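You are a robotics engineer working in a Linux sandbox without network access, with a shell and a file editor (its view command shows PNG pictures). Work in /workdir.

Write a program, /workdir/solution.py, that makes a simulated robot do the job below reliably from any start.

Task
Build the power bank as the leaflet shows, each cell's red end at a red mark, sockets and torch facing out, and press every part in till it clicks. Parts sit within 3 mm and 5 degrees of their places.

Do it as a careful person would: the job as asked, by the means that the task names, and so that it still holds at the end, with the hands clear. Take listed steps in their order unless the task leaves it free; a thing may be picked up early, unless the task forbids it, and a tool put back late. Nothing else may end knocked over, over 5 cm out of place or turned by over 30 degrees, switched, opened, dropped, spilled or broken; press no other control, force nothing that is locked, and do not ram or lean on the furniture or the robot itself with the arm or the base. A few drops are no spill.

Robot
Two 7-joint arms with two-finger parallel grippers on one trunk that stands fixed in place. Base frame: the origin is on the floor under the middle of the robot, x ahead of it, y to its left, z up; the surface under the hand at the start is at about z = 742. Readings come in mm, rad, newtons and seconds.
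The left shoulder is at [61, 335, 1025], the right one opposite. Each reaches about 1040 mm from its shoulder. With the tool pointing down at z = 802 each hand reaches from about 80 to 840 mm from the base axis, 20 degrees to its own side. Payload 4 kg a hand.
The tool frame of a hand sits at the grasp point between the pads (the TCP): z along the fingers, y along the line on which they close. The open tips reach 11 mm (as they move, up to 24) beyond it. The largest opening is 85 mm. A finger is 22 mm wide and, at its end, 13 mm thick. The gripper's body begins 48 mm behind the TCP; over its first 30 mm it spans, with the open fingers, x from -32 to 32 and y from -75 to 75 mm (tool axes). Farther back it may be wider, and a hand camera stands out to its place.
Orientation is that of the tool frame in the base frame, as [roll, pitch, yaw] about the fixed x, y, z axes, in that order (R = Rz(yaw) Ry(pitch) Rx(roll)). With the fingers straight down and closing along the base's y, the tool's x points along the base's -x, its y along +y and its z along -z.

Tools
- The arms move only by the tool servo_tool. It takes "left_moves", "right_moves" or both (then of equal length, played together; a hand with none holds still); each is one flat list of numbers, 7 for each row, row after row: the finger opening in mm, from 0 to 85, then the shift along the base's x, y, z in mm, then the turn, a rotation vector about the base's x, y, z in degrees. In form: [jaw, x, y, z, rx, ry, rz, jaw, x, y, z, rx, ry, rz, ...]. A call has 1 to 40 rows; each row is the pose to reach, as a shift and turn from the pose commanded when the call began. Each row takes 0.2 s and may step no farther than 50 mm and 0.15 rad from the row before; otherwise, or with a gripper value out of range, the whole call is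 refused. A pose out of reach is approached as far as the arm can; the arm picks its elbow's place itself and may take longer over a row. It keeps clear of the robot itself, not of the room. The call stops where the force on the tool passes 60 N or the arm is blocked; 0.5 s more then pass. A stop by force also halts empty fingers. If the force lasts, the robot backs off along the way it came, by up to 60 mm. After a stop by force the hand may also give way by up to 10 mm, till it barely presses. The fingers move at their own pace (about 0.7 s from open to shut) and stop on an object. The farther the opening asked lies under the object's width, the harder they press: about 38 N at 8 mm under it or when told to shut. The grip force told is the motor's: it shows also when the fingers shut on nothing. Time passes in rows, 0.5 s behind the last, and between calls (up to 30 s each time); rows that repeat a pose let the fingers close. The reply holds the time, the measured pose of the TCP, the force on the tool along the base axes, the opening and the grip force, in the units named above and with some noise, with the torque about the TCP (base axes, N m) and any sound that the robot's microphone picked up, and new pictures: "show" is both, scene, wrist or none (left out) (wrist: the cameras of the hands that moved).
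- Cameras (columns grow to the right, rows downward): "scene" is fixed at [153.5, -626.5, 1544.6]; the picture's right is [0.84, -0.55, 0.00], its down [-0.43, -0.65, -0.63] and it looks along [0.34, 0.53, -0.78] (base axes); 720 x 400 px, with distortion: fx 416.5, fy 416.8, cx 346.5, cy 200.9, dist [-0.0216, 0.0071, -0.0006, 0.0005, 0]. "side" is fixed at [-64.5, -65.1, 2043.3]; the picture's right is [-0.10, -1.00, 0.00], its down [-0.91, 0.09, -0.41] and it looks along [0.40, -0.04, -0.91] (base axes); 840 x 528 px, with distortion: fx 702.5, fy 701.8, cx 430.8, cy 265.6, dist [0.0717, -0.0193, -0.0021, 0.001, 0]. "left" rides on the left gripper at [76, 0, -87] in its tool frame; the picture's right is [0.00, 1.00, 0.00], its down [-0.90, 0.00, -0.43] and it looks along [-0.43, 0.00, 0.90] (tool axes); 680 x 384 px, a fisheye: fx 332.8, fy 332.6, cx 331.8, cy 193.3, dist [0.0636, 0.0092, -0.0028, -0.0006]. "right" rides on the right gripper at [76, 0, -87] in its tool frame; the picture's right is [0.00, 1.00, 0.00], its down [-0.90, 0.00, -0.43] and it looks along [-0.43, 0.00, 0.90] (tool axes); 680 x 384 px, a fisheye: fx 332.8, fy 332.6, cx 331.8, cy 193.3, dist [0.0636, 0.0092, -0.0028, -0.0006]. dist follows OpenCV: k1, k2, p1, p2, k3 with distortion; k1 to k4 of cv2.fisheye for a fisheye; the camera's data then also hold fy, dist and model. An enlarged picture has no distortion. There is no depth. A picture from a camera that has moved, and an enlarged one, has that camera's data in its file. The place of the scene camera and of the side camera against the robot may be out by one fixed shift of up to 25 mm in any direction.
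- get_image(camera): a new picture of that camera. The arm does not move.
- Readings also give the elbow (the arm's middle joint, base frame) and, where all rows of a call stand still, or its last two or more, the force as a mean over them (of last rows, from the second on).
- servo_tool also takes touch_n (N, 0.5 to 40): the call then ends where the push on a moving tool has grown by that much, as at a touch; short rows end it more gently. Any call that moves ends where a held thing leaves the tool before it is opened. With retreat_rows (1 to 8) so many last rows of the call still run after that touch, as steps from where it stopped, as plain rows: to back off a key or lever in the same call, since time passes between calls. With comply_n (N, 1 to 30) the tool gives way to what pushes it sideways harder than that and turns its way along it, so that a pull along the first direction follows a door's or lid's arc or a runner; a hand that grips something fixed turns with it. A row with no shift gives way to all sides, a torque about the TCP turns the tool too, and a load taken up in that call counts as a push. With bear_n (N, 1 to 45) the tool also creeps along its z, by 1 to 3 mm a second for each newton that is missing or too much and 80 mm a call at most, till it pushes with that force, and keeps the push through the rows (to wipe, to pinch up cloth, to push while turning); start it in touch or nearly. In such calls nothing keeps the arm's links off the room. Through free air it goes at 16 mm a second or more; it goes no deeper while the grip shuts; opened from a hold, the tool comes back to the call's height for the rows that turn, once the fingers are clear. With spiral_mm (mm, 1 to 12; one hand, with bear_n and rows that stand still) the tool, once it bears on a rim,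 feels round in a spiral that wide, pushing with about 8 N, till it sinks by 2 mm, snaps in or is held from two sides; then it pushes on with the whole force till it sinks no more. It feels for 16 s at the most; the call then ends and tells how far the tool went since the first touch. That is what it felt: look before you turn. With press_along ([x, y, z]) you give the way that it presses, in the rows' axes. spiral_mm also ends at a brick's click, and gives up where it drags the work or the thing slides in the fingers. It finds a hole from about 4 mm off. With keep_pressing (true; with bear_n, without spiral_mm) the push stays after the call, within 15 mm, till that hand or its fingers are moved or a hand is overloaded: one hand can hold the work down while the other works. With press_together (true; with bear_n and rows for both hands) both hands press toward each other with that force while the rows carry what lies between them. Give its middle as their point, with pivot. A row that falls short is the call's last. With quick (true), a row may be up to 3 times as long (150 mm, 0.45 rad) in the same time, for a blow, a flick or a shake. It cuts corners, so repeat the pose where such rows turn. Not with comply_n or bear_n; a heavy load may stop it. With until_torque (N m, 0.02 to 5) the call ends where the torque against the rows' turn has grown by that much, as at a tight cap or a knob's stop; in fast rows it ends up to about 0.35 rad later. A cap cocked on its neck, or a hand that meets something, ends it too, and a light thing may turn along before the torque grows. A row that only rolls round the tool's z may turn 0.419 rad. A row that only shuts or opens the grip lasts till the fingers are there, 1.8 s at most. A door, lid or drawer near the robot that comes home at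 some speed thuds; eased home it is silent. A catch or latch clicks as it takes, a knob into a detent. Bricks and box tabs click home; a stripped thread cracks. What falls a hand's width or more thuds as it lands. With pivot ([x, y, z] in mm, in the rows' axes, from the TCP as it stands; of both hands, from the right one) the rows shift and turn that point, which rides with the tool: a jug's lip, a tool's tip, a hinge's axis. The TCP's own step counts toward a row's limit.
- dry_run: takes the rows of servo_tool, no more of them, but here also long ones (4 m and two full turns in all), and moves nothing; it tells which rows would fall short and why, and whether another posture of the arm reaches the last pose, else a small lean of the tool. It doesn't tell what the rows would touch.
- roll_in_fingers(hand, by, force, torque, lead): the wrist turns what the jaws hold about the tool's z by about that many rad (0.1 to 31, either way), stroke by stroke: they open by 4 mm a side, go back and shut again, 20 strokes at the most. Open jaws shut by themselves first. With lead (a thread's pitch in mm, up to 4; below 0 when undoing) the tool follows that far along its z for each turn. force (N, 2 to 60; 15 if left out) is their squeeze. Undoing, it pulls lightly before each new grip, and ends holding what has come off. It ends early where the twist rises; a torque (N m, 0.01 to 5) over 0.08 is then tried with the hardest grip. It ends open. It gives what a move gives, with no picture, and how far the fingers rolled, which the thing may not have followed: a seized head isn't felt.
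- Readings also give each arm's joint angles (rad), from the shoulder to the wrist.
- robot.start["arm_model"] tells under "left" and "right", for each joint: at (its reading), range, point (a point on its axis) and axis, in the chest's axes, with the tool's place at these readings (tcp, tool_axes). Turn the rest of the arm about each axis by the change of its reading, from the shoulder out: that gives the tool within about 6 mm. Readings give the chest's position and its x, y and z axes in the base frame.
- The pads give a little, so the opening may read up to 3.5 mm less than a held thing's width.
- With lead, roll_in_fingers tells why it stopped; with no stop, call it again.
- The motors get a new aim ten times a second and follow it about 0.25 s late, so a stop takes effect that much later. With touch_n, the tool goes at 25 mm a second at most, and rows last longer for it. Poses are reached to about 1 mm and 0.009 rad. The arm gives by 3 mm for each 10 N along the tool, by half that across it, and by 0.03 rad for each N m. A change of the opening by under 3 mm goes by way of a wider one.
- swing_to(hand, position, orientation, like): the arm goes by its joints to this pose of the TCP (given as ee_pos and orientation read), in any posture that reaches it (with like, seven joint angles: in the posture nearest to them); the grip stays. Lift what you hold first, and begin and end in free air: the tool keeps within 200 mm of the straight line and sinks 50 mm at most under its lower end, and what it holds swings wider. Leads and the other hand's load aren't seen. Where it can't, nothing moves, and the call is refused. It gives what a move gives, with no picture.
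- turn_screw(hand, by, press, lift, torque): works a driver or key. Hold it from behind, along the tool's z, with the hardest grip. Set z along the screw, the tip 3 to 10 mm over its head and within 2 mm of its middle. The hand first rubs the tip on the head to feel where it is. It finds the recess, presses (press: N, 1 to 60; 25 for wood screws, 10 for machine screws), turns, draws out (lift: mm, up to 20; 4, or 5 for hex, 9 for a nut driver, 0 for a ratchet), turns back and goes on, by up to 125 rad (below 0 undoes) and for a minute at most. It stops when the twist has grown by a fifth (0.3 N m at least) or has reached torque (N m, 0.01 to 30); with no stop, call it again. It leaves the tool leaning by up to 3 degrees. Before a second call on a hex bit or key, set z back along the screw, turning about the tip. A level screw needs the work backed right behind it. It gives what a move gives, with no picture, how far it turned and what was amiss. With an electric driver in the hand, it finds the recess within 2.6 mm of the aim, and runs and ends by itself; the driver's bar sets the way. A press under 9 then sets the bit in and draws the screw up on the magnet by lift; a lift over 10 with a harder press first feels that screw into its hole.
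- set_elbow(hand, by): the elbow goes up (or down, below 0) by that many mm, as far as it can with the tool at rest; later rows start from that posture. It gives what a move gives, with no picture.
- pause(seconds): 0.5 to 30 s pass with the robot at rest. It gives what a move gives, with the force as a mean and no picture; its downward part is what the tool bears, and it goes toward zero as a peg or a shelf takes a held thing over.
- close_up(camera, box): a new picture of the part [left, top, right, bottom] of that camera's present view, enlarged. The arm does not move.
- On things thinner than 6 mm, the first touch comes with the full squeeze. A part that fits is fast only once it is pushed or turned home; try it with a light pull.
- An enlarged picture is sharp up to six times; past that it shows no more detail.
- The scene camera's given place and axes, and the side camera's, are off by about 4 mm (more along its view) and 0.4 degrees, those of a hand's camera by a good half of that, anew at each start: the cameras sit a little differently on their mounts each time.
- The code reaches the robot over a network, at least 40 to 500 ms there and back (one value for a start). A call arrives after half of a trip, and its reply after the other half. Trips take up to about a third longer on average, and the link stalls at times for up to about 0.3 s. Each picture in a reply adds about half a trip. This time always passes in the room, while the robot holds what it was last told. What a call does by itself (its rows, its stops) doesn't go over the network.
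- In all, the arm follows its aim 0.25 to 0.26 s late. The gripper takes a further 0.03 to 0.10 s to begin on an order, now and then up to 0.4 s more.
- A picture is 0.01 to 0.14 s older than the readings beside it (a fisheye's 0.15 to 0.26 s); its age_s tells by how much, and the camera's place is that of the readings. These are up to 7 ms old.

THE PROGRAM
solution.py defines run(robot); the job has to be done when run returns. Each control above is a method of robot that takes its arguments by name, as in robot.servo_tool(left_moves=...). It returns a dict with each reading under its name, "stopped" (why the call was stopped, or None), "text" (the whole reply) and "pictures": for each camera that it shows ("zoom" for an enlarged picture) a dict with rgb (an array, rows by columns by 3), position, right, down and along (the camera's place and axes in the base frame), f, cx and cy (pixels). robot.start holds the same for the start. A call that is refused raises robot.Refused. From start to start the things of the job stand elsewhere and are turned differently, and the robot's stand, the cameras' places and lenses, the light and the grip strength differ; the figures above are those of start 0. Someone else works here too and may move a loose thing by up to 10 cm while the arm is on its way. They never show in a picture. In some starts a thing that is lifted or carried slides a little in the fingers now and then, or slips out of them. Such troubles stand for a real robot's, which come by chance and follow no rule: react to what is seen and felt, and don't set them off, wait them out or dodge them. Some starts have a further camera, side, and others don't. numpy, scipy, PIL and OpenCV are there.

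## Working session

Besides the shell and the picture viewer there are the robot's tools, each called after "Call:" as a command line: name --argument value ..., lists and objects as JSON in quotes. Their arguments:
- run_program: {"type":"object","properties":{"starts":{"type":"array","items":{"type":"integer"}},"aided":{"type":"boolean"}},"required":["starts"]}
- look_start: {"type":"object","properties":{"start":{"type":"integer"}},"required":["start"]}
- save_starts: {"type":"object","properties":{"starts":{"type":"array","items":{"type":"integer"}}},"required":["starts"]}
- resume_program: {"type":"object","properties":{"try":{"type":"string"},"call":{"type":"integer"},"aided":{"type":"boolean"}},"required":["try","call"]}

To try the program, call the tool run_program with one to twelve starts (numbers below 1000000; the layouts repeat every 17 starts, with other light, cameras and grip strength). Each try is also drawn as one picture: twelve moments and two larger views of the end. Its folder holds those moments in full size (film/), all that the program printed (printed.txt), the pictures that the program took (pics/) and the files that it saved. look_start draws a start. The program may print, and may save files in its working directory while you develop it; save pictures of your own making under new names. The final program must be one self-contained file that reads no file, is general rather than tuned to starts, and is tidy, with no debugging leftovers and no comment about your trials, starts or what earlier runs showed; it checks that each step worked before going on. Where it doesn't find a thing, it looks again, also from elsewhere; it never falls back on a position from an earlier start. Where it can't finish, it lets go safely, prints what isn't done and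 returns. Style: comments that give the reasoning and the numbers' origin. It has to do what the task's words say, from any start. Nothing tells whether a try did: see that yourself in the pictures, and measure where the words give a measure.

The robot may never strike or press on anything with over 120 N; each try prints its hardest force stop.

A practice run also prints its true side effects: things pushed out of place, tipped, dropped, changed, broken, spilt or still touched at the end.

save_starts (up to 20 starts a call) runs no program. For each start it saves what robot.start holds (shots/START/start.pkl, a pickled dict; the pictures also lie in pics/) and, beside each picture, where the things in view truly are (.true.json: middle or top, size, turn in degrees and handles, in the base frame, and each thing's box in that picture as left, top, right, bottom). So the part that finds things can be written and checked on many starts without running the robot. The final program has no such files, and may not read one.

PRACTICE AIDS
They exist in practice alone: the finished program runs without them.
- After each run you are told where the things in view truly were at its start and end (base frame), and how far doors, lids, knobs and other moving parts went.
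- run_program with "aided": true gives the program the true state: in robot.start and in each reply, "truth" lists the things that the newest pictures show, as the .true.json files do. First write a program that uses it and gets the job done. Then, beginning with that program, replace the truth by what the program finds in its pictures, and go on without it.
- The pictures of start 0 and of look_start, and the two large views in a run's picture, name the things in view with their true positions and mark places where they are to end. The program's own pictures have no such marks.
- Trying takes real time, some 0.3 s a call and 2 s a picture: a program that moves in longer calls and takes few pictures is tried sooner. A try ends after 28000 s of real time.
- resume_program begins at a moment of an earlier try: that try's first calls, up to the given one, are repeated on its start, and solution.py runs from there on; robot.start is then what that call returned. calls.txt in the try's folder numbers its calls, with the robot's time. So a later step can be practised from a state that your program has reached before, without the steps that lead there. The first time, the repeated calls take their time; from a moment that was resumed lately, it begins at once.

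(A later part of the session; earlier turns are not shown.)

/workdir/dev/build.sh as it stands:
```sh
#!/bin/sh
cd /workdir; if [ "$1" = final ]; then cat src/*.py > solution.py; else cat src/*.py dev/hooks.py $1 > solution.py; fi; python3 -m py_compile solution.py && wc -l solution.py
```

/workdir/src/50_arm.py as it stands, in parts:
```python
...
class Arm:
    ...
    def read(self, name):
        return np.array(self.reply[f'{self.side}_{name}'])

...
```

```bash
cd /workdir && python3 - <<'E'
import glob,re,collections
rows=[];n=0
for f in sorted(glob.glob('runs/0[123]*/trace.txt')):
    r=int(f.split('/')[1][:3])
    if r<17 or r in (18,19): continue
    t=open(f).read()
    L=t.split('\n'); n+=1; kind=phase=None; t0=0
    for i,l in enumerate(L):
        m=re.match(r'\[(\d+) (\d+)\] (.*)',l)
        if not m: continue
        s=m[3]
        if s.startswith('====='): kind=s[6:].split('(')[0].strip()
        if s in('pick','carry','place','secure','set_aside','reseat','let_go'): phase=s
        if s.startswith('   grip 0'): t0=int(m[2])
        if 'TROUBLE' in s and ('slipped' in s or 'moved in' in s) and phase!='set_aside':
            rows.append((f.split('/')[1],kind,phase,int(m[2])-t0,'moved' in s))
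print(n,len(rows))
print(collections.Counter((r[1],r[2]) for r in rows))
print(sorted(r[3] for r in rows))
print(collections.Counter(r[0] for r in rows))
E
n=$(grep -n "slipped" runs/022_start182/trace.txt | head -1 | cut -d: -f1); grep -n "slipped" runs/022_start182/trace.txt; sed -n "$((n-10)),$((n+14))p" runs/022_start182/trace.txt | cut -c1-180; cat dev/drops.py
```

```text
93 42
Counter({('cell', 'carry'): 27, ('board', 'carry'): 5, ('cell', 'pick'): 3, ('display', 'carry'): 3, ('top shell', 'carry'): 2, ('board', 'place'): 1, ('grey deck', 'place'): 1})
[2, 2, 3, 3, 4, 4, 4, 4, 4, 5, 5, 5, 5, 5, 6, 6, 7, 7, 7, 7, 7, 8, 8, 8, 8, 9, 10, 10, 10, 11, 11, 11, 13, 14, 14, 15, 15, 16, 20, 23, 28, 105]
Counter({'022_start182': 5, '027_start201': 4, '028_start208': 4, '017_start128': 3, '025_start191': 2, '026_start193': 2, '029_start231': 2, '031_start232': 2, '017_start120': 1, '017_start123': 1, '017_start127': 1, '017_start131': 1, '017_start132': 1, '022_start179': 1, '022_start183': 1, '022_start187': 1, '022_start188': 1, '026_start191': 1, '027_start197': 1, '027_start203': 1, '028_start197': 1, '028_start215': 1, '029_start218': 1, '029_start225': 1, '029_start226': 1, '030_start229': 1})
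101:[139 280] TROUBLE in go the part slipped out of the fingers
157:[198 393] TROUBLE in go the part slipped out of the fingers
292:[338 662] TROUBLE in go the part slipped out of the fingers
396:[434 868] TROUBLE in go the part slipped out of the fingers
418:[461 918] TROUBLE in go the part slipped out of the fingers
[132 267]    feel 5 free tool-goal [-0.17 -1.19  1.67] z 798.7 F [ 0.6 -0.5  1.5]
[133 269]    settle 1.2 n 1 [ 0.23 -0.09  0.57] [-0.07  0.09  0.3 ]
[135 270]    fit cell m0.96 e1.00 [374.16 140.16 739.39] y-18.1 t0.7 d [-0.66  0.15 -0.55] [-0.   -0.15  0.15] pic [135]
[135 270]    fit cell m0.94 e1.00 [374.95 139.78 740.63] y-18.1 t1.4 d [ 0.89 -0.11  1.23] [-0.   -0.69  0.05] pic [135, 130]
[135 270]    settle 1 n 0 [ 0.9  -0.32 -0.1 ] [0.19 0.89 0.1 ]
[136 274]    feel 4 free tool-goal [ 0.54 -0.1   0.89] z 770.6 F [-0.2 -0.5 -0.4]
[137 276]    grip 0 18.6 F [-0.1  0.  -0.3]
[138 277] carry
[138 277]    to [450.   140.   808.99] y-43.0 t0.6 risk [0.5 0.4 0.4 0.4 0.4 0.4 0.3 0.3 0.2 0.3]
[139 280]    STOPPED stopped in row 8 (left hand): the held thing left the tool; the commanded pose is now the measured one
[139 280] TROUBLE in go the part slipped out of the fingers
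[139 280] recover
[145 288]    fit bottom shell m0.86 e0.87 [406.52  22.15 741.94] y-75.4 t0.2 d [0.29 0.04 0.34] [ 0.   -0.   -0.11] pic [145]
[149 292]    fit cell m0.94 e0.95 [375.92 140.27 740.33] y-17.6 t1.3 d [-1.39 -1.25 -1.27] [ 0.   -1.3   2.36] pic [149]
[149 292]    fit cell m0.06 e0.26 [375.94 140.29 740.47] y162.3 t1.2 d [ 1.38  1.23 -1.13] [-0.05  1.22  2.33] pic [149]
[149 292]   scan - [] + [('cell', '[375.92 140.28 740.33] y-17.6 t1.3')]
[149 292] ===== cell (-35.5, -11, 2.7) try 1 fast 0 0
[149 292] pick
[149 292]   plan left [  0. 180.   0.   6.   0.   0.   0.   0.] [473.57 358.39 744.49] y84.5 t0.5 ov 0.0 tool [  0.  -0. 262.]
[152 300]    fit cell m0.97 e0.97 [473.44 358.83 745.57] y84.4 t3.0 d [0.44 0.18 1.08] [-0.   -2.58 -0.14] pic [152]
[152 300]   plan left [  0. 180.   0.   6.   0.   0.   0.   0.] [473.44 358.83 745.57] y84.4 t3.0 ov 0.0 tool [  3.  -0. 264.]
[154 306]    feel 5 free tool-goal [-0.44 -0.62 -0.48] z 802.1 F [ 0.1 -0.2  0. ]
[154 306]    settle 1.2 n 0 [-0.44 -0.62 -0.48] [-0.09 -0.2  -0.28]
[156 307]    fit cell m0.80 e0.81 [473.35 358.26 744.99] y84.5 t1.5 d [-0.61  0.03 -0.55] [0.   1.57 0.13] pic [156]
[156 307]    fit cell m0.90 e0.91 [473.38 358.41 745.16] y84.5 t1.7 d [ 0.16 -0.02  0.17] [ 0.   -0.18 -0.05] pic [156, 152]


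# forced drops, to practise the recovery
import zlib as _z
_D = dict(armed=False, n=0)
def _arm_drop(s, seat, chance):
    _D['armed'] = _D['on'] and _D['rng'].random() < chance * (2 if s.arm.load[0] not in ('cell',) + DECKS else 1)
_wrap(Job, 'carry', lambda s, seat: _arm_drop(s, seat, .14))
_wrap(Job, 'place', lambda s, seat: _arm_drop(s, seat, .08))
_call = Arm.call
def _dcall(s, control, **k):
    if 'rng' not in _D:
        seed = _z.crc32(s.robot.start['pictures']['scene']['rgb'].tobytes()) % 9973; _D['rng'] = np.random.default_rng(seed); _D['on'] = _D['rng'].random() < DROP_SHARE; _log('drops', _D['on'])
    key = f'{s.side}_moves'
    if control == 'servo_tool' and _D['armed'] and s.load and len(k[key]) > 7 * 8:
        _D['armed'] = False; rows = np.reshape(k[key], (-1, 7)); i = _D['rng'].integers(3, len(rows) - 2)
        rows = np.vstack([rows, rows[-1:], rows[-1:], rows[-1:], rows[-1:]])[:min(i + 7, 40)]; rows[i:i + 2, 0] = min(s.width + 14, 85)
        _log('DROP', s.load[0], 'row', i, 'at', (s.aim[:3, 3] + rows[min(i + 1, len(rows) - 1), 1:4]).round()); k[key] = rows.ravel().tolist()
        _call(s, control, **k); _call(s, control, **{key: [0.] * 14}); s.reply['stopped'] = 'dropped'; return
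    _call(s, control, **k)
Arm.call = _dcall
DROP_SHARE = 0.5
```

```bash
cd /workdir && dev/build.sh
```

```text
1738 solution.py
```

Call:
run_program --starts '[236,237,238,239,240,241,242,243,244,245,246,247]'

```text
start 236: the program ran to its end; ended at 1577 s after 830 calls; force stops 0; side effects: none; picture: runs/032_start236/film.png
truly, at the start (base frame, mm): blue bottom shell middle [440.0, 8.0, 751.0], turned 91.0 degrees; green cell middle [304.0, 270.0, 756.0], turned -142.0 degrees; green cell middle [377.0, 277.0, 755.0], turned 95.0 degrees; green cell middle [426.0, 281.0, 755.0], turned 95.0 degrees; green cell middle [476.0, 286.0, 755.0], turned -85.0 degrees; grey cell deck middle [566.0, -36.0, 756.0], turned 0.0 degrees; green cell middle [296.0, 44.0, 751.0], turned -14.0 degrees; green cell middle [385.0, 187.0, 755.0], turned -85.0 degrees; green cell middle [434.0, 192.0, 755.0], turned -85.0 degrees; green cell middle [499.0, 139.0, 754.0], turned -79.0 degrees; white board deck middle [572.0, 109.0, 751.0], turned -101.0 degrees; green charger board middle [308.0, -130.0, 747.0], turned -120.0 degrees; black socket block middle [367.0, -40.0, 747.0], turned 102.0 degrees; yellow torch middle [475.0, -179.0, 748.0], turned 171.0 degrees; charge display middle [312.0, -226.0, 747.0], turned 158.0 degrees; blue top shell middle [439.0, -328.0, 752.0], turned -150.0 degrees
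truly, at the end (base frame, mm): blue bottom shell middle [455.0, 9.0, 751.0], turned 91.0 degrees; green cell middle [443.0, 44.0, 776.0], turned 90.0 degrees; green cell middle [444.0, -27.0, 776.0], turned 90.0 degrees; green cell middle [466.0, -27.0, 776.0], turned 90.0 degrees; green cell middle [465.0, 44.0, 776.0], turned 91.0 degrees; grey cell deck middle [455.0, 9.0, 768.0], turned 91.0 degrees; green cell middle [466.0, -27.0, 754.0], turned 91.0 degrees; green cell middle [443.0, 44.0, 754.0], turned 91.0 degrees; green cell middle [465.0, 44.0, 754.0], turned 91.0 degrees; green cell middle [444.0, -27.0, 754.0], turned 90.0 degrees; white board deck middle [455.0, 9.0, 786.0], turned 91.0 degrees; green charger board middle [455.0, 9.0, 794.0], turned 91.0 degrees; black socket block middle [455.0, -50.0, 794.0], turned 91.0 degrees; yellow torch middle [454.0, 69.0, 795.0], turned 93.0 degrees; charge display middle [455.0, 27.0, 799.0], turned 90.0 degrees; blue top shell middle [455.0, 9.0, 799.0], turned 91.0 degrees
Again, as the torch is not where it was
The power bank is built.

start 237: the program ran to its end; ended at 1580 s after 781 calls; force stops 0; side effects: none; picture: runs/032_start237/film.png
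truly, at the start (base frame, mm): blue bottom shell middle [482.0, -27.0, 751.0], turned 5.0 degrees; green cell middle [332.0, 207.0, 751.0], turned -102.0 degrees; green cell middle [430.0, 210.0, 755.0], turned 90.0 degrees; green cell middle [480.0, 210.0, 755.0], turned 90.0 degrees; green cell middle [572.0, 167.0, 754.0], turned 152.0 degrees; grey cell deck middle [625.0, -311.0, 756.0], turned 91.0 degrees; green cell middle [399.0, 83.0, 755.0], turned 179.0 degrees; green cell middle [468.0, 32.0, 751.0], turned -5.0 degrees; green cell middle [480.0, 120.0, 755.0], turned -90.0 degrees; green cell middle [564.0, 116.0, 755.0], turned -172.0 degrees; white board deck middle [613.0, -29.0, 751.0], turned -101.0 degrees; green charger board middle [354.0, -5.0, 747.0], turned 66.0 degrees; black socket block middle [386.0, -439.0, 745.0], turned -2.0 degrees; yellow torch middle [428.0, -316.0, 748.0], turned 110.0 degrees; charge display middle [456.0, -112.0, 747.0], turned 102.0 degrees; blue top shell middle [531.0, -319.0, 752.0], turned -99.0 degrees
truly, at the end (base frame, mm): blue bottom shell middle [484.0, -37.0, 751.0], turned 3.0 degrees; green cell middle [519.0, -24.0, 754.0], turned 4.0 degrees; green cell middle [520.0, -46.0, 776.0], turned 3.0 degrees; green cell middle [448.0, -28.0, 776.0], turned 3.0 degrees; green cell middle [519.0, -24.0, 776.0], turned 4.0 degrees; grey cell deck middle [484.0, -37.0, 768.0], turned 3.0 degrees; green cell middle [449.0, -50.0, 754.0], turned 3.0 degrees; green cell middle [520.0, -46.0, 754.0], turned 3.0 degrees; green cell middle [448.0, -28.0, 754.0], turned 3.0 degrees; green cell middle [449.0, -50.0, 776.0], turned 3.0 degrees; white board deck middle [484.0, -37.0, 786.0], turned 3.0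 degrees; green charger board middle [484.0, -37.0, 794.0], turned 3.0 degrees; black socket block middle [425.0, -40.0, 794.0], turned 3.0 degrees; yellow torch middle [544.0, -33.0, 795.0], turned 4.0 degrees; charge display middle [502.0, -36.0, 799.0], turned 3.0 degrees; blue top shell middle [484.0, -37.0, 799.0], turned 3.0 degrees
Again, as the display is not where it was
The power bank is built.

start 238: the program ran to its end; ended at 1301 s after 706 calls; force stops 0; side effects: none; picture: runs/032_start238/film.png
truly, at the start (base frame, mm): blue bottom shell middle [385.0, -175.0, 751.0], turned -150.0 degrees; green cell middle [398.0, 325.0, 749.0], turned -3.0 degrees; green cell middle [467.0, 191.0, 755.0], turned 77.0 degrees; green cell middle [522.0, 180.0, 758.0], turned 148.0 degrees; green cell middle [629.0, 131.0, 751.0], turned -113.0 degrees; grey cell deck middle [510.0, -110.0, 756.0], turned -90.0 degrees; green cell middle [365.0, 139.0, 757.0], turned -28.0 degrees; green cell middle [424.0, 111.0, 755.0], turned -103.0 degrees; green cell middle [473.0, 100.0, 755.0], turned -103.0 degrees; green cell middle [521.0, 89.0, 755.0], turned 77.0 degrees; white board deck middle [596.0, -121.0, 751.0], turned -89.0 degrees; green charger board middle [392.0, -451.0, 747.0], turned -134.0 degrees; black socket block middle [482.0, -447.0, 747.0], turned 51.0 degrees; yellow torch middle [503.0, -214.0, 748.0], turned -10.0 degrees; charge display middle [338.0, -269.0, 747.0], turned -103.0 degrees; blue top shell middle [494.0, -336.0, 752.0], turned 158.0 degrees
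truly, at the end (base frame, mm): blue bottom shell middle [382.0, -170.0, 751.0], turned -148.0 degrees; green cell middle [406.0, -142.0, 776.0], turned -149.0 degrees; green cell middle [358.0, -199.0, 776.0], turned -149.0 degrees; green cell middle [346.0, -180.0, 776.0], turned -148.0 degrees; green cell middle [418.0, -161.0, 776.0], turned -149.0 degrees; grey cell deck middle [382.0, -170.0, 768.0], turned -148.0 degrees; green cell middle [418.0, -161.0, 754.0], turned -147.0 degrees; green cell middle [346.0, -180.0, 754.0], turned -148.0 degrees; green cell middle [406.0, -142.0, 754.0], turned -148.0 degrees; green cell middle [358.0, -199.0, 754.0], turned -148.0 degrees; white board deck middle [382.0, -170.0, 786.0], turned -148.0 degrees; green charger board middle [382.0, -170.0, 794.0], turned -149.0 degrees; black socket block middle [432.0, -139.0, 794.0], turned -148.0 degrees; yellow torch middle [331.0, -202.0, 795.0], turned -148.0 degrees; charge display middle [367.0, -180.0, 799.0], turned -148.0 degrees; blue top shell middle [382.0, -170.0, 799.0], turned -148.0 degrees
The power bank is built.

start 239: the program ran to its end; ended at 1472 s after 761 calls; force stops 0; side effects: none; picture: runs/032_start239/film.png
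truly, at the start (base frame, mm): blue bottom shell middle [339.0, -65.0, 751.0], turned -90.0 degrees; green cell middle [301.0, 210.0, 755.0], turned 1.0 degrees; green cell middle [327.0, 355.0, 749.0], turned 20.0 degrees; green cell middle [463.0, 221.0, 758.0], turned -129.0 degrees; green cell middle [566.0, 197.0, 751.0], turned -43.0 degrees; grey cell deck middle [452.0, -62.0, 756.0], turned -88.0 degrees; green cell middle [309.0, 50.0, 751.0], turned -11.0 degrees; green cell middle [380.0, 120.0, 755.0], turned -90.0 degrees; green cell middle [437.0, 92.0, 757.0], turned 69.0 degrees; green cell middle [579.0, 109.0, 751.0], turned 5.0 degrees; white board deck middle [558.0, 3.0, 751.0], turned 88.0 degrees; green charger board middle [414.0, -253.0, 747.0], turned 138.0 degrees; black socket block middle [564.0, -348.0, 747.0], turned 161.0 degrees; yellow torch middle [533.0, -133.0, 748.0], turned -99.0 degrees; charge display middle [320.0, -192.0, 747.0], turned -83.0 degrees; blue top shell middle [455.0, -400.0, 752.0], turned -130.0 degrees
truly, at the end (base frame, mm): blue bottom shell middle [334.0, -70.0, 751.0], turned -86.0 degrees; green cell middle [325.0, -106.0, 776.0], turned -86.0 degrees; green cell middle [320.0, -35.0, 776.0], turned -86.0 degrees; green cell middle [347.0, -104.0, 754.0], turned -85.0 degrees; green cell middle [347.0, -104.0, 776.0], turned -86.0 degrees; grey cell deck middle [334.0, -70.0, 768.0], turned -86.0 degrees; green cell middle [325.0, -106.0, 754.0], turned -86.0 degrees; green cell middle [342.0, -33.0, 754.0], turned -86.0 degrees; green cell middle [320.0, -35.0, 754.0], turned -85.0 degrees; green cell middle [342.0, -33.0, 776.0], turned -86.0 degrees; white board deck middle [334.0, -70.0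, 786.0], turned -86.0 degrees; green charger board middle [334.0, -70.0, 794.0], turned -86.0 degrees; black socket block middle [329.0, -11.0, 794.0], turned -85.0 degrees; yellow torch middle [338.0, -129.0, 795.0], turned -86.0 degrees; charge display middle [335.0, -88.0, 799.0], turned -86.0 degrees; blue top shell middle [334.0, -70.0, 799.0], turned -86.0 degrees
Again, as the cell is not where it was
The power bank is built.

start 240: the program ran to its end; ended at 1353 s after 749 calls; force stops 0; side effects: none; picture: runs/032_start240/film.png
truly, at the start (base frame, mm): blue bottom shell middle [347.0, -56.0, 751.0], turned 88.0 degrees; green cell middle [373.0, 185.0, 755.0], turned -89.0 degrees; green cell middle [423.0, 186.0, 755.0], turned 91.0 degrees; green cell middle [350.0, 319.0, 749.0], turned 129.0 degrees; green cell middle [529.0, 245.0, 754.0], turned 47.0 degrees; grey cell deck middle [466.0, -86.0, 756.0], turned 90.0 degrees; green cell middle [375.0, 95.0, 755.0], turned -89.0 degrees; green cell middle [425.0, 96.0, 755.0], turned -89.0 degrees; green cell middle [514.0, 11.0, 751.0], turned 22.0 degrees; green cell middle [640.0, 169.0, 751.0], turned -24.0 degrees; white board deck middle [603.0, 28.0, 751.0], turned -91.0 degrees; green charger board middle [600.0, -198.0, 747.0], turned 47.0 degrees; black socket block middle [404.0, -75.0, 747.0], turned 15.0 degrees; yellow torch middle [467.0, -200.0, 748.0], turned 99.0 degrees; charge display middle [364.0, -299.0, 747.0], turned -122.0 degrees; blue top shell middle [514.0, -299.0, 752.0], turned 14.0 degrees
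truly, at the end (base frame, mm): blue bottom shell middle [361.0, -55.0, 751.0], turned 84.0 degrees; green cell middle [353.0, -19.0, 754.0], turned 85.0 degrees; green cell middle [369.0, -92.0, 776.0], turned 84.0 degrees; green cell middle [375.0, -21.0, 776.0], turned 85.0 degrees; green cell middle [347.0, -90.0, 776.0], turned 84.0 degrees; grey cell deck middle [361.0, -55.0, 768.0], turned 85.0 degrees; green cell middle [347.0, -90.0, 754.0], turned 85.0 degrees; green cell middle [369.0, -92.0, 754.0], turned 85.0 degrees; green cell middle [353.0, -19.0, 776.0], turned 85.0 degrees; white board deck middle [361.0, -55.0, 786.0], turned 85.0 degrees; green charger board middle [361.0, -55.0, 794.0], turned 85.0 degrees; black socket block middle [356.0, -114.0, 794.0], turned 86.0 degrees; yellow torch middle [367.0, 4.0, 795.0], turned 85.0 degrees; charge display middle [363.0, -37.0, 799.0], turned 85.0 degrees; blue top shell middle [361.0, -55.0, 799.0], turned 84.0 degrees; orange button middle [358.0, -85.0, 809.0], turned -140.0 degrees
Again, as the cell is not where it was
The power bank is built.

start 241: the program ran to its end; ended at 1305 s after 752 calls; force stops 0; side effects: none; picture: runs/032_start241/film.png
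truly, at the start (base frame, mm): blue bottom shell middle [350.0, 22.0, 751.0], turned -98.0 degrees; green cell middle [330.0, 296.0, 755.0], turned -98.0 degrees; green cell middle [380.0, 290.0, 755.0], turned 82.0 degrees; green cell middle [444.0, 276.0, 758.0], turned 127.0 degrees; green cell middle [567.0, 181.0, 751.0], turned 32.0 degrees; grey cell deck middle [457.0, -2.0, 756.0], turned -111.0 degrees; green cell middle [319.0, 207.0, 755.0], turned -98.0 degrees; green cell middle [387.0, 180.0, 755.0], turned 57.0 degrees; green cell middle [444.0, 113.0, 751.0], turned -4.0 degrees; green cell middle [467.0, 187.0, 755.0], turned 82.0 degrees; white board deck middle [568.0, 28.0, 751.0], turned -91.0 degrees; green charger board middle [339.0, -304.0, 747.0], turned 9.0 degrees; black socket block middle [275.0, 89.0, 747.0], turned 126.0 degrees; yellow torch middle [409.0, -112.0, 748.0], turned 26.0 degrees; charge display middle [417.0, -248.0, 747.0], turned -151.0 degrees; blue top shell middle [641.0, -241.0, 751.0], turned 39.0 degrees
truly, at the end (base frame, mm): blue bottom shell middle [342.0, 22.0, 751.0], turned -98.0 degrees; green cell middle [348.0, -15.0, 776.0], turned -97.0 degrees; green cell middle [326.0, -12.0, 776.0], turned -97.0 degrees; green cell middle [358.0, 55.0, 776.0], turned -98.0 degrees; green cell middle [348.0, -15.0, 754.0], turned -98.0 degrees; grey cell deck middle [342.0, 22.0, 768.0], turned -98.0 degrees; green cell middle [358.0, 55.0, 754.0], turned -98.0 degrees; green cell middle [326.0, -12.0, 754.0], turned -98.0 degrees; green cell middle [336.0, 58.0, 754.0], turned -98.0 degrees; green cell middle [336.0, 58.0, 776.0], turned -98.0 degrees; white board deck middle [342.0, 22.0, 786.0], turned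 -98.0 degrees; green charger board middle [342.0, 22.0, 794.0], turned -97.0 degrees; black socket block middle [350.0, 80.0, 794.0], turned -98.0 degrees; yellow torch middle [334.0, -38.0, 795.0], turned -98.0 degrees; charge display middle [340.0, 4.0, 799.0], turned -98.0 degrees; blue top shell middle [342.0, 22.0, 799.0], turned -98.0 degrees
The power bank is built.

start 242: the program ran to its end; ended at 1488 s after 814 calls; force stops 0; side effects: none; picture: runs/032_start242/film.png
truly, at the start (base frame, mm): blue bottom shell middle [251.0, -150.0, 751.0], turned -81.0 degrees; green cell middle [241.0, 236.0, 753.0], turned 134.0 degrees; green cell middle [371.0, 404.0, 749.0], turned 138.0 degrees; green cell middle [394.0, 275.0, 755.0], turned 84.0 degrees; green cell middle [465.0, 312.0, 755.0], turned 163.0 degrees; grey cell deck middle [421.0, -7.0, 756.0], turned -92.0 degrees; green cell middle [259.0, 152.0, 755.0], turned -117.0 degrees; green cell middle [335.0, 191.0, 755.0], turned -96.0 degrees; green cell middle [384.0, 185.0, 755.0], turned -96.0 degrees; green cell middle [417.0, 128.0, 754.0], turned -91.0 degrees; white board deck middle [527.0, 11.0, 751.0], turned -87.0 degrees; green charger board middle [328.0, -319.0, 747.0], turned 103.0 degrees; black socket block middle [467.0, -388.0, 745.0], turned 113.0 degrees; yellow torch middle [325.0, -126.0, 748.0], turned 40.0 degrees; charge display middle [345.0, -18.0, 747.0], turned 59.0 degrees; blue top shell middle [437.0, -209.0, 752.0], turned 65.0 degrees
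truly, at the end (base frame, mm): blue bottom shell middle [216.0, -155.0, 751.0], turned -89.0 degrees; green cell middle [206.0, -191.0, 776.0], turned -89.0 degrees; green cell middle [226.0, -119.0, 776.0], turned -89.0 degrees; green cell middle [204.0, -120.0, 776.0], turned -89.0 degrees; green cell middle [228.0, -190.0, 776.0], turned -89.0 degrees; grey cell deck middle [216.0, -155.0, 768.0], turned -89.0 degrees; green cell middle [228.0, -190.0, 754.0], turned -89.0 degrees; green cell middle [204.0, -120.0, 754.0], turned -89.0 degrees; green cell middle [227.0, -119.0, 754.0], turned -89.0 degrees; green cell middle [206.0, -191.0, 754.0], turned -89.0 degrees; white board deck middle [216.0, -155.0, 785.0], turned -89.0 degrees; green charger board middle [216.0, -155.0, 794.0], turned -89.0 degrees; black socket block middle [215.0, -96.0, 794.0], turned -89.0 degrees; yellow torch middle [217.0, -215.0, 795.0], turned -89.0 degrees; charge display middle [216.0, -173.0, 799.0], turned -89.0 degrees; blue top shell middle [216.0, -155.0, 799.0], turned -89.0 degrees
Again, as the part slipped out of the fingers
Again, as the power bank is not where it was, or does not look right
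The power bank is built.

start 243: the program ran to its end; ended at 1452 s after 784 calls; force stops 0; side effects: none; picture: runs/032_start243/film.png
truly, at the start (base frame, mm): blue bottom shell middle [282.0, -20.0, 751.0], turned -99.0 degrees; green cell middle [255.0, 251.0, 756.0], turned 153.0 degrees; green cell middle [308.0, 363.0, 749.0], turned -10.0 degrees; green cell middle [358.0, 311.0, 755.0], turned -85.0 degrees; green cell middle [302.0, 409.0, 749.0], turned -145.0 degrees; grey cell deck middle [425.0, -62.0, 756.0], turned 84.0 degrees; green cell middle [280.0, 170.0, 755.0], turned -90.0 degrees; green cell middle [330.0, 170.0, 755.0], turned -90.0 degrees; green cell middle [380.0, 170.0, 755.0], turned -90.0 degrees; green cell middle [530.0, 98.0, 751.0], turned 178.0 degrees; white board deck middle [524.0, -10.0, 751.0], turned -98.0 degrees; green charger board middle [276.0, -187.0, 747.0], turned 15.0 degrees; black socket block middle [494.0, -391.0, 745.0], turned 52.0 degrees; yellow torch middle [412.0, -163.0, 748.0], turned -88.0 degrees; charge display middle [358.0, -334.0, 747.0], turned -20.0 degrees; blue top shell middle [484.0, -294.0, 752.0], turned -33.0 degrees
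truly, at the end (base frame, mm): blue bottom shell middle [271.0, -16.0, 751.0], turned -99.0 degrees; green cell middle [277.0, -53.0, 776.0], turned -99.0 degrees; green cell middle [277.0, -53.0, 754.0], turned -98.0 degrees; green cell middle [266.0, 21.0, 776.0], turned -98.0 degrees; green cell middle [288.0, 17.0, 776.0], turned -100.0 degrees; grey cell deck middle [271.0, -16.0, 768.0], turned -99.0 degrees; green cell middle [255.0, -49.0, 754.0], turned -99.0 degrees; green cell middle [288.0, 17.0, 754.0], turned -99.0 degrees; green cell middle [266.0, 21.0, 754.0], turned -99.0 degrees; green cell middle [255.0, -49.0, 776.0], turned -99.0 degrees; white board deck middle [271.0, -16.0, 786.0], turned -99.0 degrees; green charger board middle [271.0, -16.0, 794.0], turned -99.0 degrees; black socket block middle [280.0, 42.0, 794.0], turned -99.0 degrees; yellow torch middle [262.0, -75.0, 795.0], turned -99.0 degrees; charge display middle [269.0, -34.0, 799.0], turned -99.0 degrees; blue top shell middle [271.0, -16.0, 799.0], turned -99.0 degrees
Again, as the cell is not where it was
The power bank is built.

start 244: the program ran to its end; ended at 1696 s after 777 calls; force stops 0; side effects: none; picture: runs/032_start244/film.png
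truly, at the start (base frame, mm): blue bottom shell middle [298.0, 46.0, 751.0], turned -95.0 degrees; green cell middle [324.0, 475.0, 749.0], turned -66.0 degrees; green cell middle [380.0, 392.0, 755.0], turned 90.0 degrees; green cell middle [436.0, 402.0, 755.0], turned 70.0 degrees; green cell middle [599.0, 399.0, 751.0], turned -142.0 degrees; grey cell deck middle [468.0, 128.0, 756.0], turned -80.0 degrees; green cell middle [282.0, 281.0, 753.0], turned -157.0 degrees; green cell middle [380.0, 270.0, 755.0], turned -90.0 degrees; green cell middle [432.0, 288.0, 757.0], turned 119.0 degrees; green cell middle [480.0, 270.0, 755.0], turned 90.0 degrees; white board deck middle [571.0, 194.0, 751.0], turned -96.0 degrees; green charger board middle [381.0, 156.0, 747.0], turned -102.0 degrees; black socket block middle [511.0, -50.0, 747.0], turned 13.0 degrees; yellow torch middle [384.0, 1.0, 748.0], turned -103.0 degrees; charge display middle [355.0, -76.0, 747.0], turned -166.0 degrees; blue top shell middle [431.0, -188.0, 752.0], turned 121.0 degrees
truly, at the end (base frame, mm): blue bottom shell middle [284.0, 15.0, 751.0], turned -93.0 degrees; green cell middle [297.0, 50.0, 776.0], turned -92.0 degrees; green cell middle [293.0, -21.0, 754.0], turned -92.0 degrees; green cell middle [275.0, 51.0, 776.0], turned -92.0 degrees; green cell middle [293.0, -21.0, 776.0], turned -93.0 degrees; grey cell deck middle [284.0, 15.0, 768.0], turned -93.0 degrees; green cell middle [271.0, -20.0, 776.0], turned -93.0 degrees; green cell middle [271.0, -20.0, 754.0], turned -93.0 degrees; green cell middle [275.0, 51.0, 754.0], turned -93.0 degrees; green cell middle [297.0, 50.0, 754.0], turned -94.0 degrees; white board deck middle [284.0, 15.0, 786.0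], turned -93.0 degrees; green charger board middle [284.0, 15.0, 794.0], turned -92.0 degrees; black socket block middle [287.0, 74.0, 794.0], turned -93.0 degrees; yellow torch middle [281.0, -45.0, 795.0], turned -93.0 degrees; charge display middle [283.0, -3.0, 799.0], turned -93.0 degrees; blue top shell middle [284.0, 15.0, 799.0], turned -93.0 degrees
Again, as the views of the bottom shell disagree
The power bank is built.

start 245: the program ran to its end; ended at 1368 s after 740 calls; force stops 0; side effects: none; picture: runs/032_start245/film.png
truly, at the start (base frame, mm): blue bottom shell middle [320.0, -58.0, 751.0], turned -94.0 degrees; green cell middle [253.0, 221.0, 751.0], turned -48.0 degrees; green cell middle [393.0, 235.0, 755.0], turned 86.0 degrees; green cell middle [443.0, 232.0, 755.0], turned 86.0 degrees; green cell middle [461.0, 188.0, 755.0], turned -7.0 degrees; grey cell deck middle [405.0, -165.0, 756.0], turned 85.0 degrees; green cell middle [225.0, -58.0, 751.0], turned 134.0 degrees; green cell middle [371.0, 165.0, 757.0], turned -52.0 degrees; green cell middle [334.0, 64.0, 751.0], turned 0.0 degrees; green cell middle [519.0, 84.0, 751.0], turned -170.0 degrees; white board deck middle [521.0, -76.0, 751.0], turned -97.0 degrees; green charger board middle [378.0, -305.0, 747.0], turned -154.0 degrees; black socket block middle [302.0, -428.0, 745.0], turned 116.0 degrees; yellow torch middle [392.0, -43.0, 748.0], turned 104.0 degrees; charge display middle [315.0, -218.0, 747.0], turned 157.0 degrees; blue top shell middle [505.0, -298.0, 752.0], turned -95.0 degrees
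truly, at the end (base frame, mm): blue bottom shell middle [316.0, -60.0, 751.0], turned -92.0 degrees; green cell middle [325.0, -96.0, 776.0], turned -93.0 degrees; green cell middle [325.0, -96.0, 754.0], turned -92.0 degrees; green cell middle [328.0, -25.0, 776.0], turned -92.0 degrees; green cell middle [303.0, -95.0, 776.0], turned -92.0 degrees; grey cell deck middle [316.0, -60.0, 768.0], turned -92.0 degrees; green cell middle [306.0, -24.0, 776.0], turned -92.0 degrees; green cell middle [328.0, -25.0, 754.0], turned -92.0 degrees; green cell middle [303.0, -95.0, 754.0], turned -92.0 degrees; green cell middle [306.0, -24.0, 754.0], turned -92.0 degrees; white board deck middle [316.0, -60.0, 786.0], turned -92.0 degrees; green charger board middle [316.0, -60.0, 794.0], turned -92.0 degrees; black socket block middle [318.0, -1.0, 794.0], turned -92.0 degrees; yellow torch middle [313.0, -120.0, 795.0], turned -93.0 degrees; charge display middle [315.0, -78.0, 799.0], turned -92.0 degrees; blue top shell middle [316.0, -60.0, 799.0], turned -92.0 degrees
The power bank is built.

start 246: the program ran to its end; ended at 1614 s after 727 calls; force stops 0; side effects: none; picture: runs/032_start246/film.png
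truly, at the start (base frame, mm): blue bottom shell middle [260.0, 45.0, 751.0], turned -100.0 degrees; green cell middle [234.0, 424.0, 749.0], turned 72.0 degrees; green cell middle [312.0, 302.0, 755.0], turned 85.0 degrees; green cell middle [380.0, 421.0, 749.0], turned -7.0 degrees; green cell middle [546.0, 410.0, 750.0], turned 54.0 degrees; grey cell deck middle [396.0, 50.0, 756.0], turned -97.0 degrees; green cell middle [255.0, 217.0, 755.0], turned -95.0 degrees; green cell middle [304.0, 212.0, 755.0], turned -95.0 degrees; green cell middle [356.0, 240.0, 757.0], turned 122.0 degrees; green cell middle [536.0, 227.0, 751.0], turned -125.0 degrees; white board deck middle [520.0, 76.0, 751.0], turned -94.0 degrees; green charger board middle [264.0, -115.0, 747.0], turned -30.0 degrees; black socket block middle [276.0, -218.0, 747.0], turned -81.0 degrees; yellow torch middle [432.0, -73.0, 748.0], turned -120.0 degrees; charge display middle [385.0, -148.0, 747.0], turned 162.0 degrees; blue top shell middle [507.0, -146.0, 752.0], turned -91.0 degrees
truly, at the end (base frame, mm): blue bottom shell middle [256.0, 44.0, 751.0], turned -99.0 degrees; green cell middle [262.0, 7.0, 776.0], turned -98.0 degrees; green cell middle [240.0, 11.0, 754.0], turned -99.0 degrees; green cell middle [262.0, 7.0, 754.0], turned -99.0 degrees; green cell middle [240.0, 11.0, 776.0], turned -99.0 degrees; grey cell deck middle [256.0, 44.0, 768.0], turned -99.0 degrees; green cell middle [273.0, 77.0, 776.0], turned -98.0 degrees; green cell middle [273.0, 77.0, 754.0], turned -99.0 degrees; green cell middle [251.0, 81.0, 754.0], turned -98.0 degrees; green cell middle [251.0, 81.0, 776.0], turned -99.0 degrees; white board deck middle [256.0, 44.0, 786.0], turned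 -98.0 degrees; green charger board middle [256.0, 44.0, 794.0], turned -98.0 degrees; black socket block middle [265.0, 102.0, 794.0], turned -99.0 degrees; yellow torch middle [248.0, -15.0, 795.0], turned -98.0 degrees; charge display middle [254.0, 26.0, 799.0], turned -99.0 degrees; blue top shell middle [256.0, 44.0, 799.0], turned -99.0 degrees
The power bank is built.

start 247: the program ran to its end; ended at 1431 s after 790 calls; force stops 0; side effects: none; picture: runs/032_start247/film.png
truly, at the start (base frame, mm): blue bottom shell middle [356.0, -22.0, 751.0], turned -72.0 degrees; green cell middle [291.0, 313.0, 755.0], turned 94.0 degrees; green cell middle [344.0, 273.0, 757.0], turned 61.0 degrees; green cell middle [416.0, 284.0, 755.0], turned 93.0 degrees; green cell middle [590.0, 232.0, 751.0], turned 169.0 degrees; grey cell deck middle [554.0, -102.0, 756.0], turned -155.0 degrees; green cell middle [282.0, 107.0, 751.0], turned -166.0 degrees; green cell middle [371.0, 191.0, 755.0], turned -87.0 degrees; green cell middle [421.0, 194.0, 755.0], turned -87.0 degrees; green cell middle [438.0, 69.0, 751.0], turned 80.0 degrees; white board deck middle [586.0, 66.0, 751.0], turned -62.0 degrees; green charger board middle [346.0, -395.0, 745.0], turned -18.0 degrees; black socket block middle [563.0, -217.0, 747.0], turned -172.0 degrees; yellow torch middle [373.0, -215.0, 748.0], turned -5.0 degrees; charge display middle [457.0, -6.0, 747.0], turned 145.0 degrees; blue top shell middle [536.0, -335.0, 752.0], turned -150.0 degrees
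truly, at the end (base frame, mm): blue bottom shell middle [348.0, -27.0, 751.0], turned -72.0 degrees; green cell middle [349.0, -64.0, 776.0], turned -72.0 degrees; green cell middle [349.0, -64.0, 754.0], turned -72.0 degrees; green cell middle [370.0, -57.0, 754.0], turned -72.0 degrees; green cell middle [370.0, -57.0, 776.0], turned -73.0 degrees; grey cell deck middle [348.0, -27.0, 768.0], turned -72.0 degrees; green cell middle [326.0, 3.0, 776.0], turned -72.0 degrees; green cell middle [348.0, 10.0, 776.0], turned -72.0 degrees; green cell middle [326.0, 3.0, 754.0], turned -72.0 degrees; green cell middle [348.0, 10.0, 754.0], turned -73.0 degrees; white board deck middle [348.0, -27.0, 786.0], turned -72.0 degrees; green charger board middle [348.0, -27.0, 794.0], turned -72.0 degrees; black socket block middle [330.0, 29.0, 794.0], turned -72.0 degrees; yellow torch middle [367.0, -84.0, 795.0], turned -71.0 degrees; charge display middle [354.0, -44.0, 799.0], turned -72.0 degrees; blue top shell middle [348.0, -27.0, 799.0], turned -72.0 degrees
Again, as the part slipped out of the fingers
Again, as the part slipped out of the fingers
Again, as the cell is not where it was
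The power bank is built.
```

```bash
cd /workdir; for d in runs/032*; do echo $d snaps $(grep -c "HEARD.*snap" $d/trace.txt) pops $(grep -c "HEARD.*pop" $d/trace.txt) other $(grep HEARD $d/trace.txt | grep -v "snap\|pop" | cut -d']' -f2 | tr '\n' ';') $(tail -1 $d/trace.txt); done; grep "=====\|fit stack\|TROUBLE\|fit bottom" runs/032_start242/trace.txt | cut -c1-90 | awk 'NR>8' | grep -v "m0\.[0-2]" | awk '/=====/||/TROUBLE/{print;next} {c++; if(c%2==0)print}' | head -70
```

```text
runs/032_start236 snaps 18 pops 2 other [830 1577] real 1209 cpu 66
runs/032_start237 snaps 16 pops 0 other [781 1580] real 1230 cpu 72
runs/032_start238 snaps 16 pops 0 other [706 1301] real 1006 cpu 65
runs/032_start239 snaps 16 pops 0 other [761 1472] real 1116 cpu 66
runs/032_start240 snaps 16 pops 0 other [749 1353] real 1040 cpu 68
runs/032_start241 snaps 16 pops 0 other [752 1305] real 1024 cpu 63
runs/032_start242 snaps 16 pops 0 other [814 1488] real 1192 cpu 69
runs/032_start243 snaps 16 pops 0 other [784 1452] real 1177 cpu 68
runs/032_start244 snaps 16 pops 0 other [777 1695] real 1304 cpu 72
runs/032_start245 snaps 16 pops 0 other [740 1368] real 1084 cpu 70
runs/032_start246 snaps 16 pops 0 other [727 1614] real 1188 cpu 62
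runs/032_start247 snaps 16 pops 0 other [790 1431] real 1111 cpu 75
[38 93]    fit bottom shell m0.99 e1.00 [ 250.81 -149.93  741.83] y-80.9 t0.0 d [ 0. -0.  
[96 173]    fit bottom shell m0.99 e1.00 [ 250.2  -149.91  741.83] y-80.7 t0.0 d [-0. -0. 
[104 186]    fit bottom shell m0.97 e0.98 [ 250.8  -150.12  741.83] y-80.7 t0.1 d [-0. -0.
[113 202]    fit bottom shell m0.99 e1.00 [ 250.96 -149.9   741.83] y-80.7 t0.1 d [-0. -0.
[139 234] ===== cell (-35.5, -11, 2.7) try 0 fast 0 0
[156 273]    fit bottom shell m0.91 e0.92 [ 250.99 -149.85  741.83] y-80.8 t0.1 d [-0.05  
[176 304]    fit stack m0.98 e0.98 [ 250.66 -151.95  741.86] y-80.5 t0.0 d [ 2.32 -0.45  0
[176 304] ===== cell (-35.5, 11, 2.7) try 0 fast 1 1
[197 346]    fit stack m0.95 e0.97 [ 250.58 -151.75  741.87] y-80.5 t0.0 d [ 0.08 -0.17  0
[212 369] ===== cell (35.5, -11, 2.7) try 0 fast 2 2
[227 402]    fit stack m0.91 e0.92 [ 246.97 -152.18  741.96] y-80.1 t0.0 d [0.24 0.35 0.16
[245 432]    fit stack m0.95 e0.96 [ 246.41 -151.53  741.68] y-80.2 t0.0 d [-0.5  -0.09 -0
[245 432] ===== cell (35.5, 11, 2.7) try 0 fast 3 3
[267 474]    fit stack m0.96 e0.98 [ 246.67 -151.89  741.77] y-80.1 t0.0 d [ 0.35  0.02 -0
[283 498] ===== grey deck (0, 0, 12) try 0 fast 4 4
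[298 526]    fit stack m0.81 e0.86 [ 246.81 -151.63  741.59] y-80.3 t0.0 d [-0.38  0.3  -0
[309 545] ===== cell (-35.5, -11, 24.8) try 0 fast 5 5
[326 587]    fit stack m0.76 e0.89 [ 247.09 -152.12  741.98] y-80.2 t0.0 d [0.04 0.32 0.18
[346 618]    fit stack m0.96 e0.99 [ 246.44 -152.97  741.89] y-80.1 t0.0 d [ 0.83 -0.26  0
[346 618] ===== cell (-35.5, 11, 24.8) try 0 fast 6 6
[372 677]    fit stack m0.92 e0.95 [ 246.68 -152.45  741.97] y-80.1 t0.0 d [-0.13 -0.41  0
[385 698] ===== cell (35.5, -11, 24.8) try 0 fast 7 7
[401 740]    fit stack m0.80 e0.88 [ 244.7  -152.65  742.04] y-78.7 t0.0 d [0.02 0.21 0.24
[421 772]    fit stack m0.95 e0.97 [ 244.29 -153.36  741.92] y-78.7 t0.0 d [ 0.4  -0.29  0
[421 772] ===== cell (35.5, 11, 24.8) try 0 fast 8 8
[439 819] TROUBLE in go the part slipped out of the fingers
[449 830] ===== cell (35.5, 11, 24.8) try 1 fast 8 8
[465 861]    fit stack m0.75 e0.84 [ 244.9  -153.38  741.98] y-78.7 t0.0 d [-0.07 -0.41  0
[491 904]    fit stack m0.94 e0.96 [ 244.81 -155.34  741.77] y-78.8 t0.0 d [ 2.02  0.23 -0
[491 904] ===== white deck (0, 0, 34) try 0 fast 9 9
[525 963]    fit stack m0.95 e0.96 [ 245.36 -155.56  740.94] y-78.9 t0.0 d [ 0.81 -0.25 -0
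[525 963] ===== board (0, 0, 48) try 0 fast 10 10
[549 1013] TROUBLE in check_both the power bank is not where it was, or does not look righ
[564 1038]    fit stack m0.73 e0.75 [ 215.91 -153.16  740.19] y-89.1 t0.1 d [ 1.25 -0.13 -
[566 1040] ===== board (0, 0, 48) try 1 fast 10 10
[588 1076]    fit stack m0.59 e0.63 [ 215.78 -153.    741.68] y-89.4 t0.0 d [ 0.05 -0.39 -
[600 1091] ===== socket block (-59, 0, 48) try 0 fast 11 11
[617 1126]    fit stack m0.91 e0.97 [ 215.71 -152.65  740.43] y-89.1 t0.0 d [ 0.07  0.09 -
[642 1164]    fit stack m0.82 e0.88 [ 215.47 -152.63  740.82] y-89.0 t0.0 d [ 0.29 -0.24 -
[642 1164] ===== torch (60, 0, 48) try 0 fast 12 12
[667 1222]    fit stack m0.86 e0.91 [ 215.56 -153.15  740.8 ] y-88.8 t0.0 d [-0.02 -0.33 -
[688 1253] ===== display (18, 0, 53) try 0 fast 13 13
[707 1296]    fit stack m0.76 e0.81 [ 215.71 -152.97  740.69] y-88.8 t0.0 d [-0.14  0.12 -
[743 1346]    fit stack m0.82 e0.88 [ 215.66 -153.15  740.9 ] y-88.9 t0.0 d [ 0.27 -0.09 -
[743 1346] ===== top shell (0, 0, 48) try 0 fast 14 14
[774 1405]    fit stack m0.53 e0.54 [ 215.78 -154.25  740.63] y-88.8 t0.0 d [ 1.29 -0.15 -
[774 1405] ===== button (-30, 0, 64) try 0 fast 15 15
[795 1451]    fit stack m0.78 e0.81 [ 216.02 -153.36  740.75] y-89.0 t0.0 d [-0.31  0.27 -
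```

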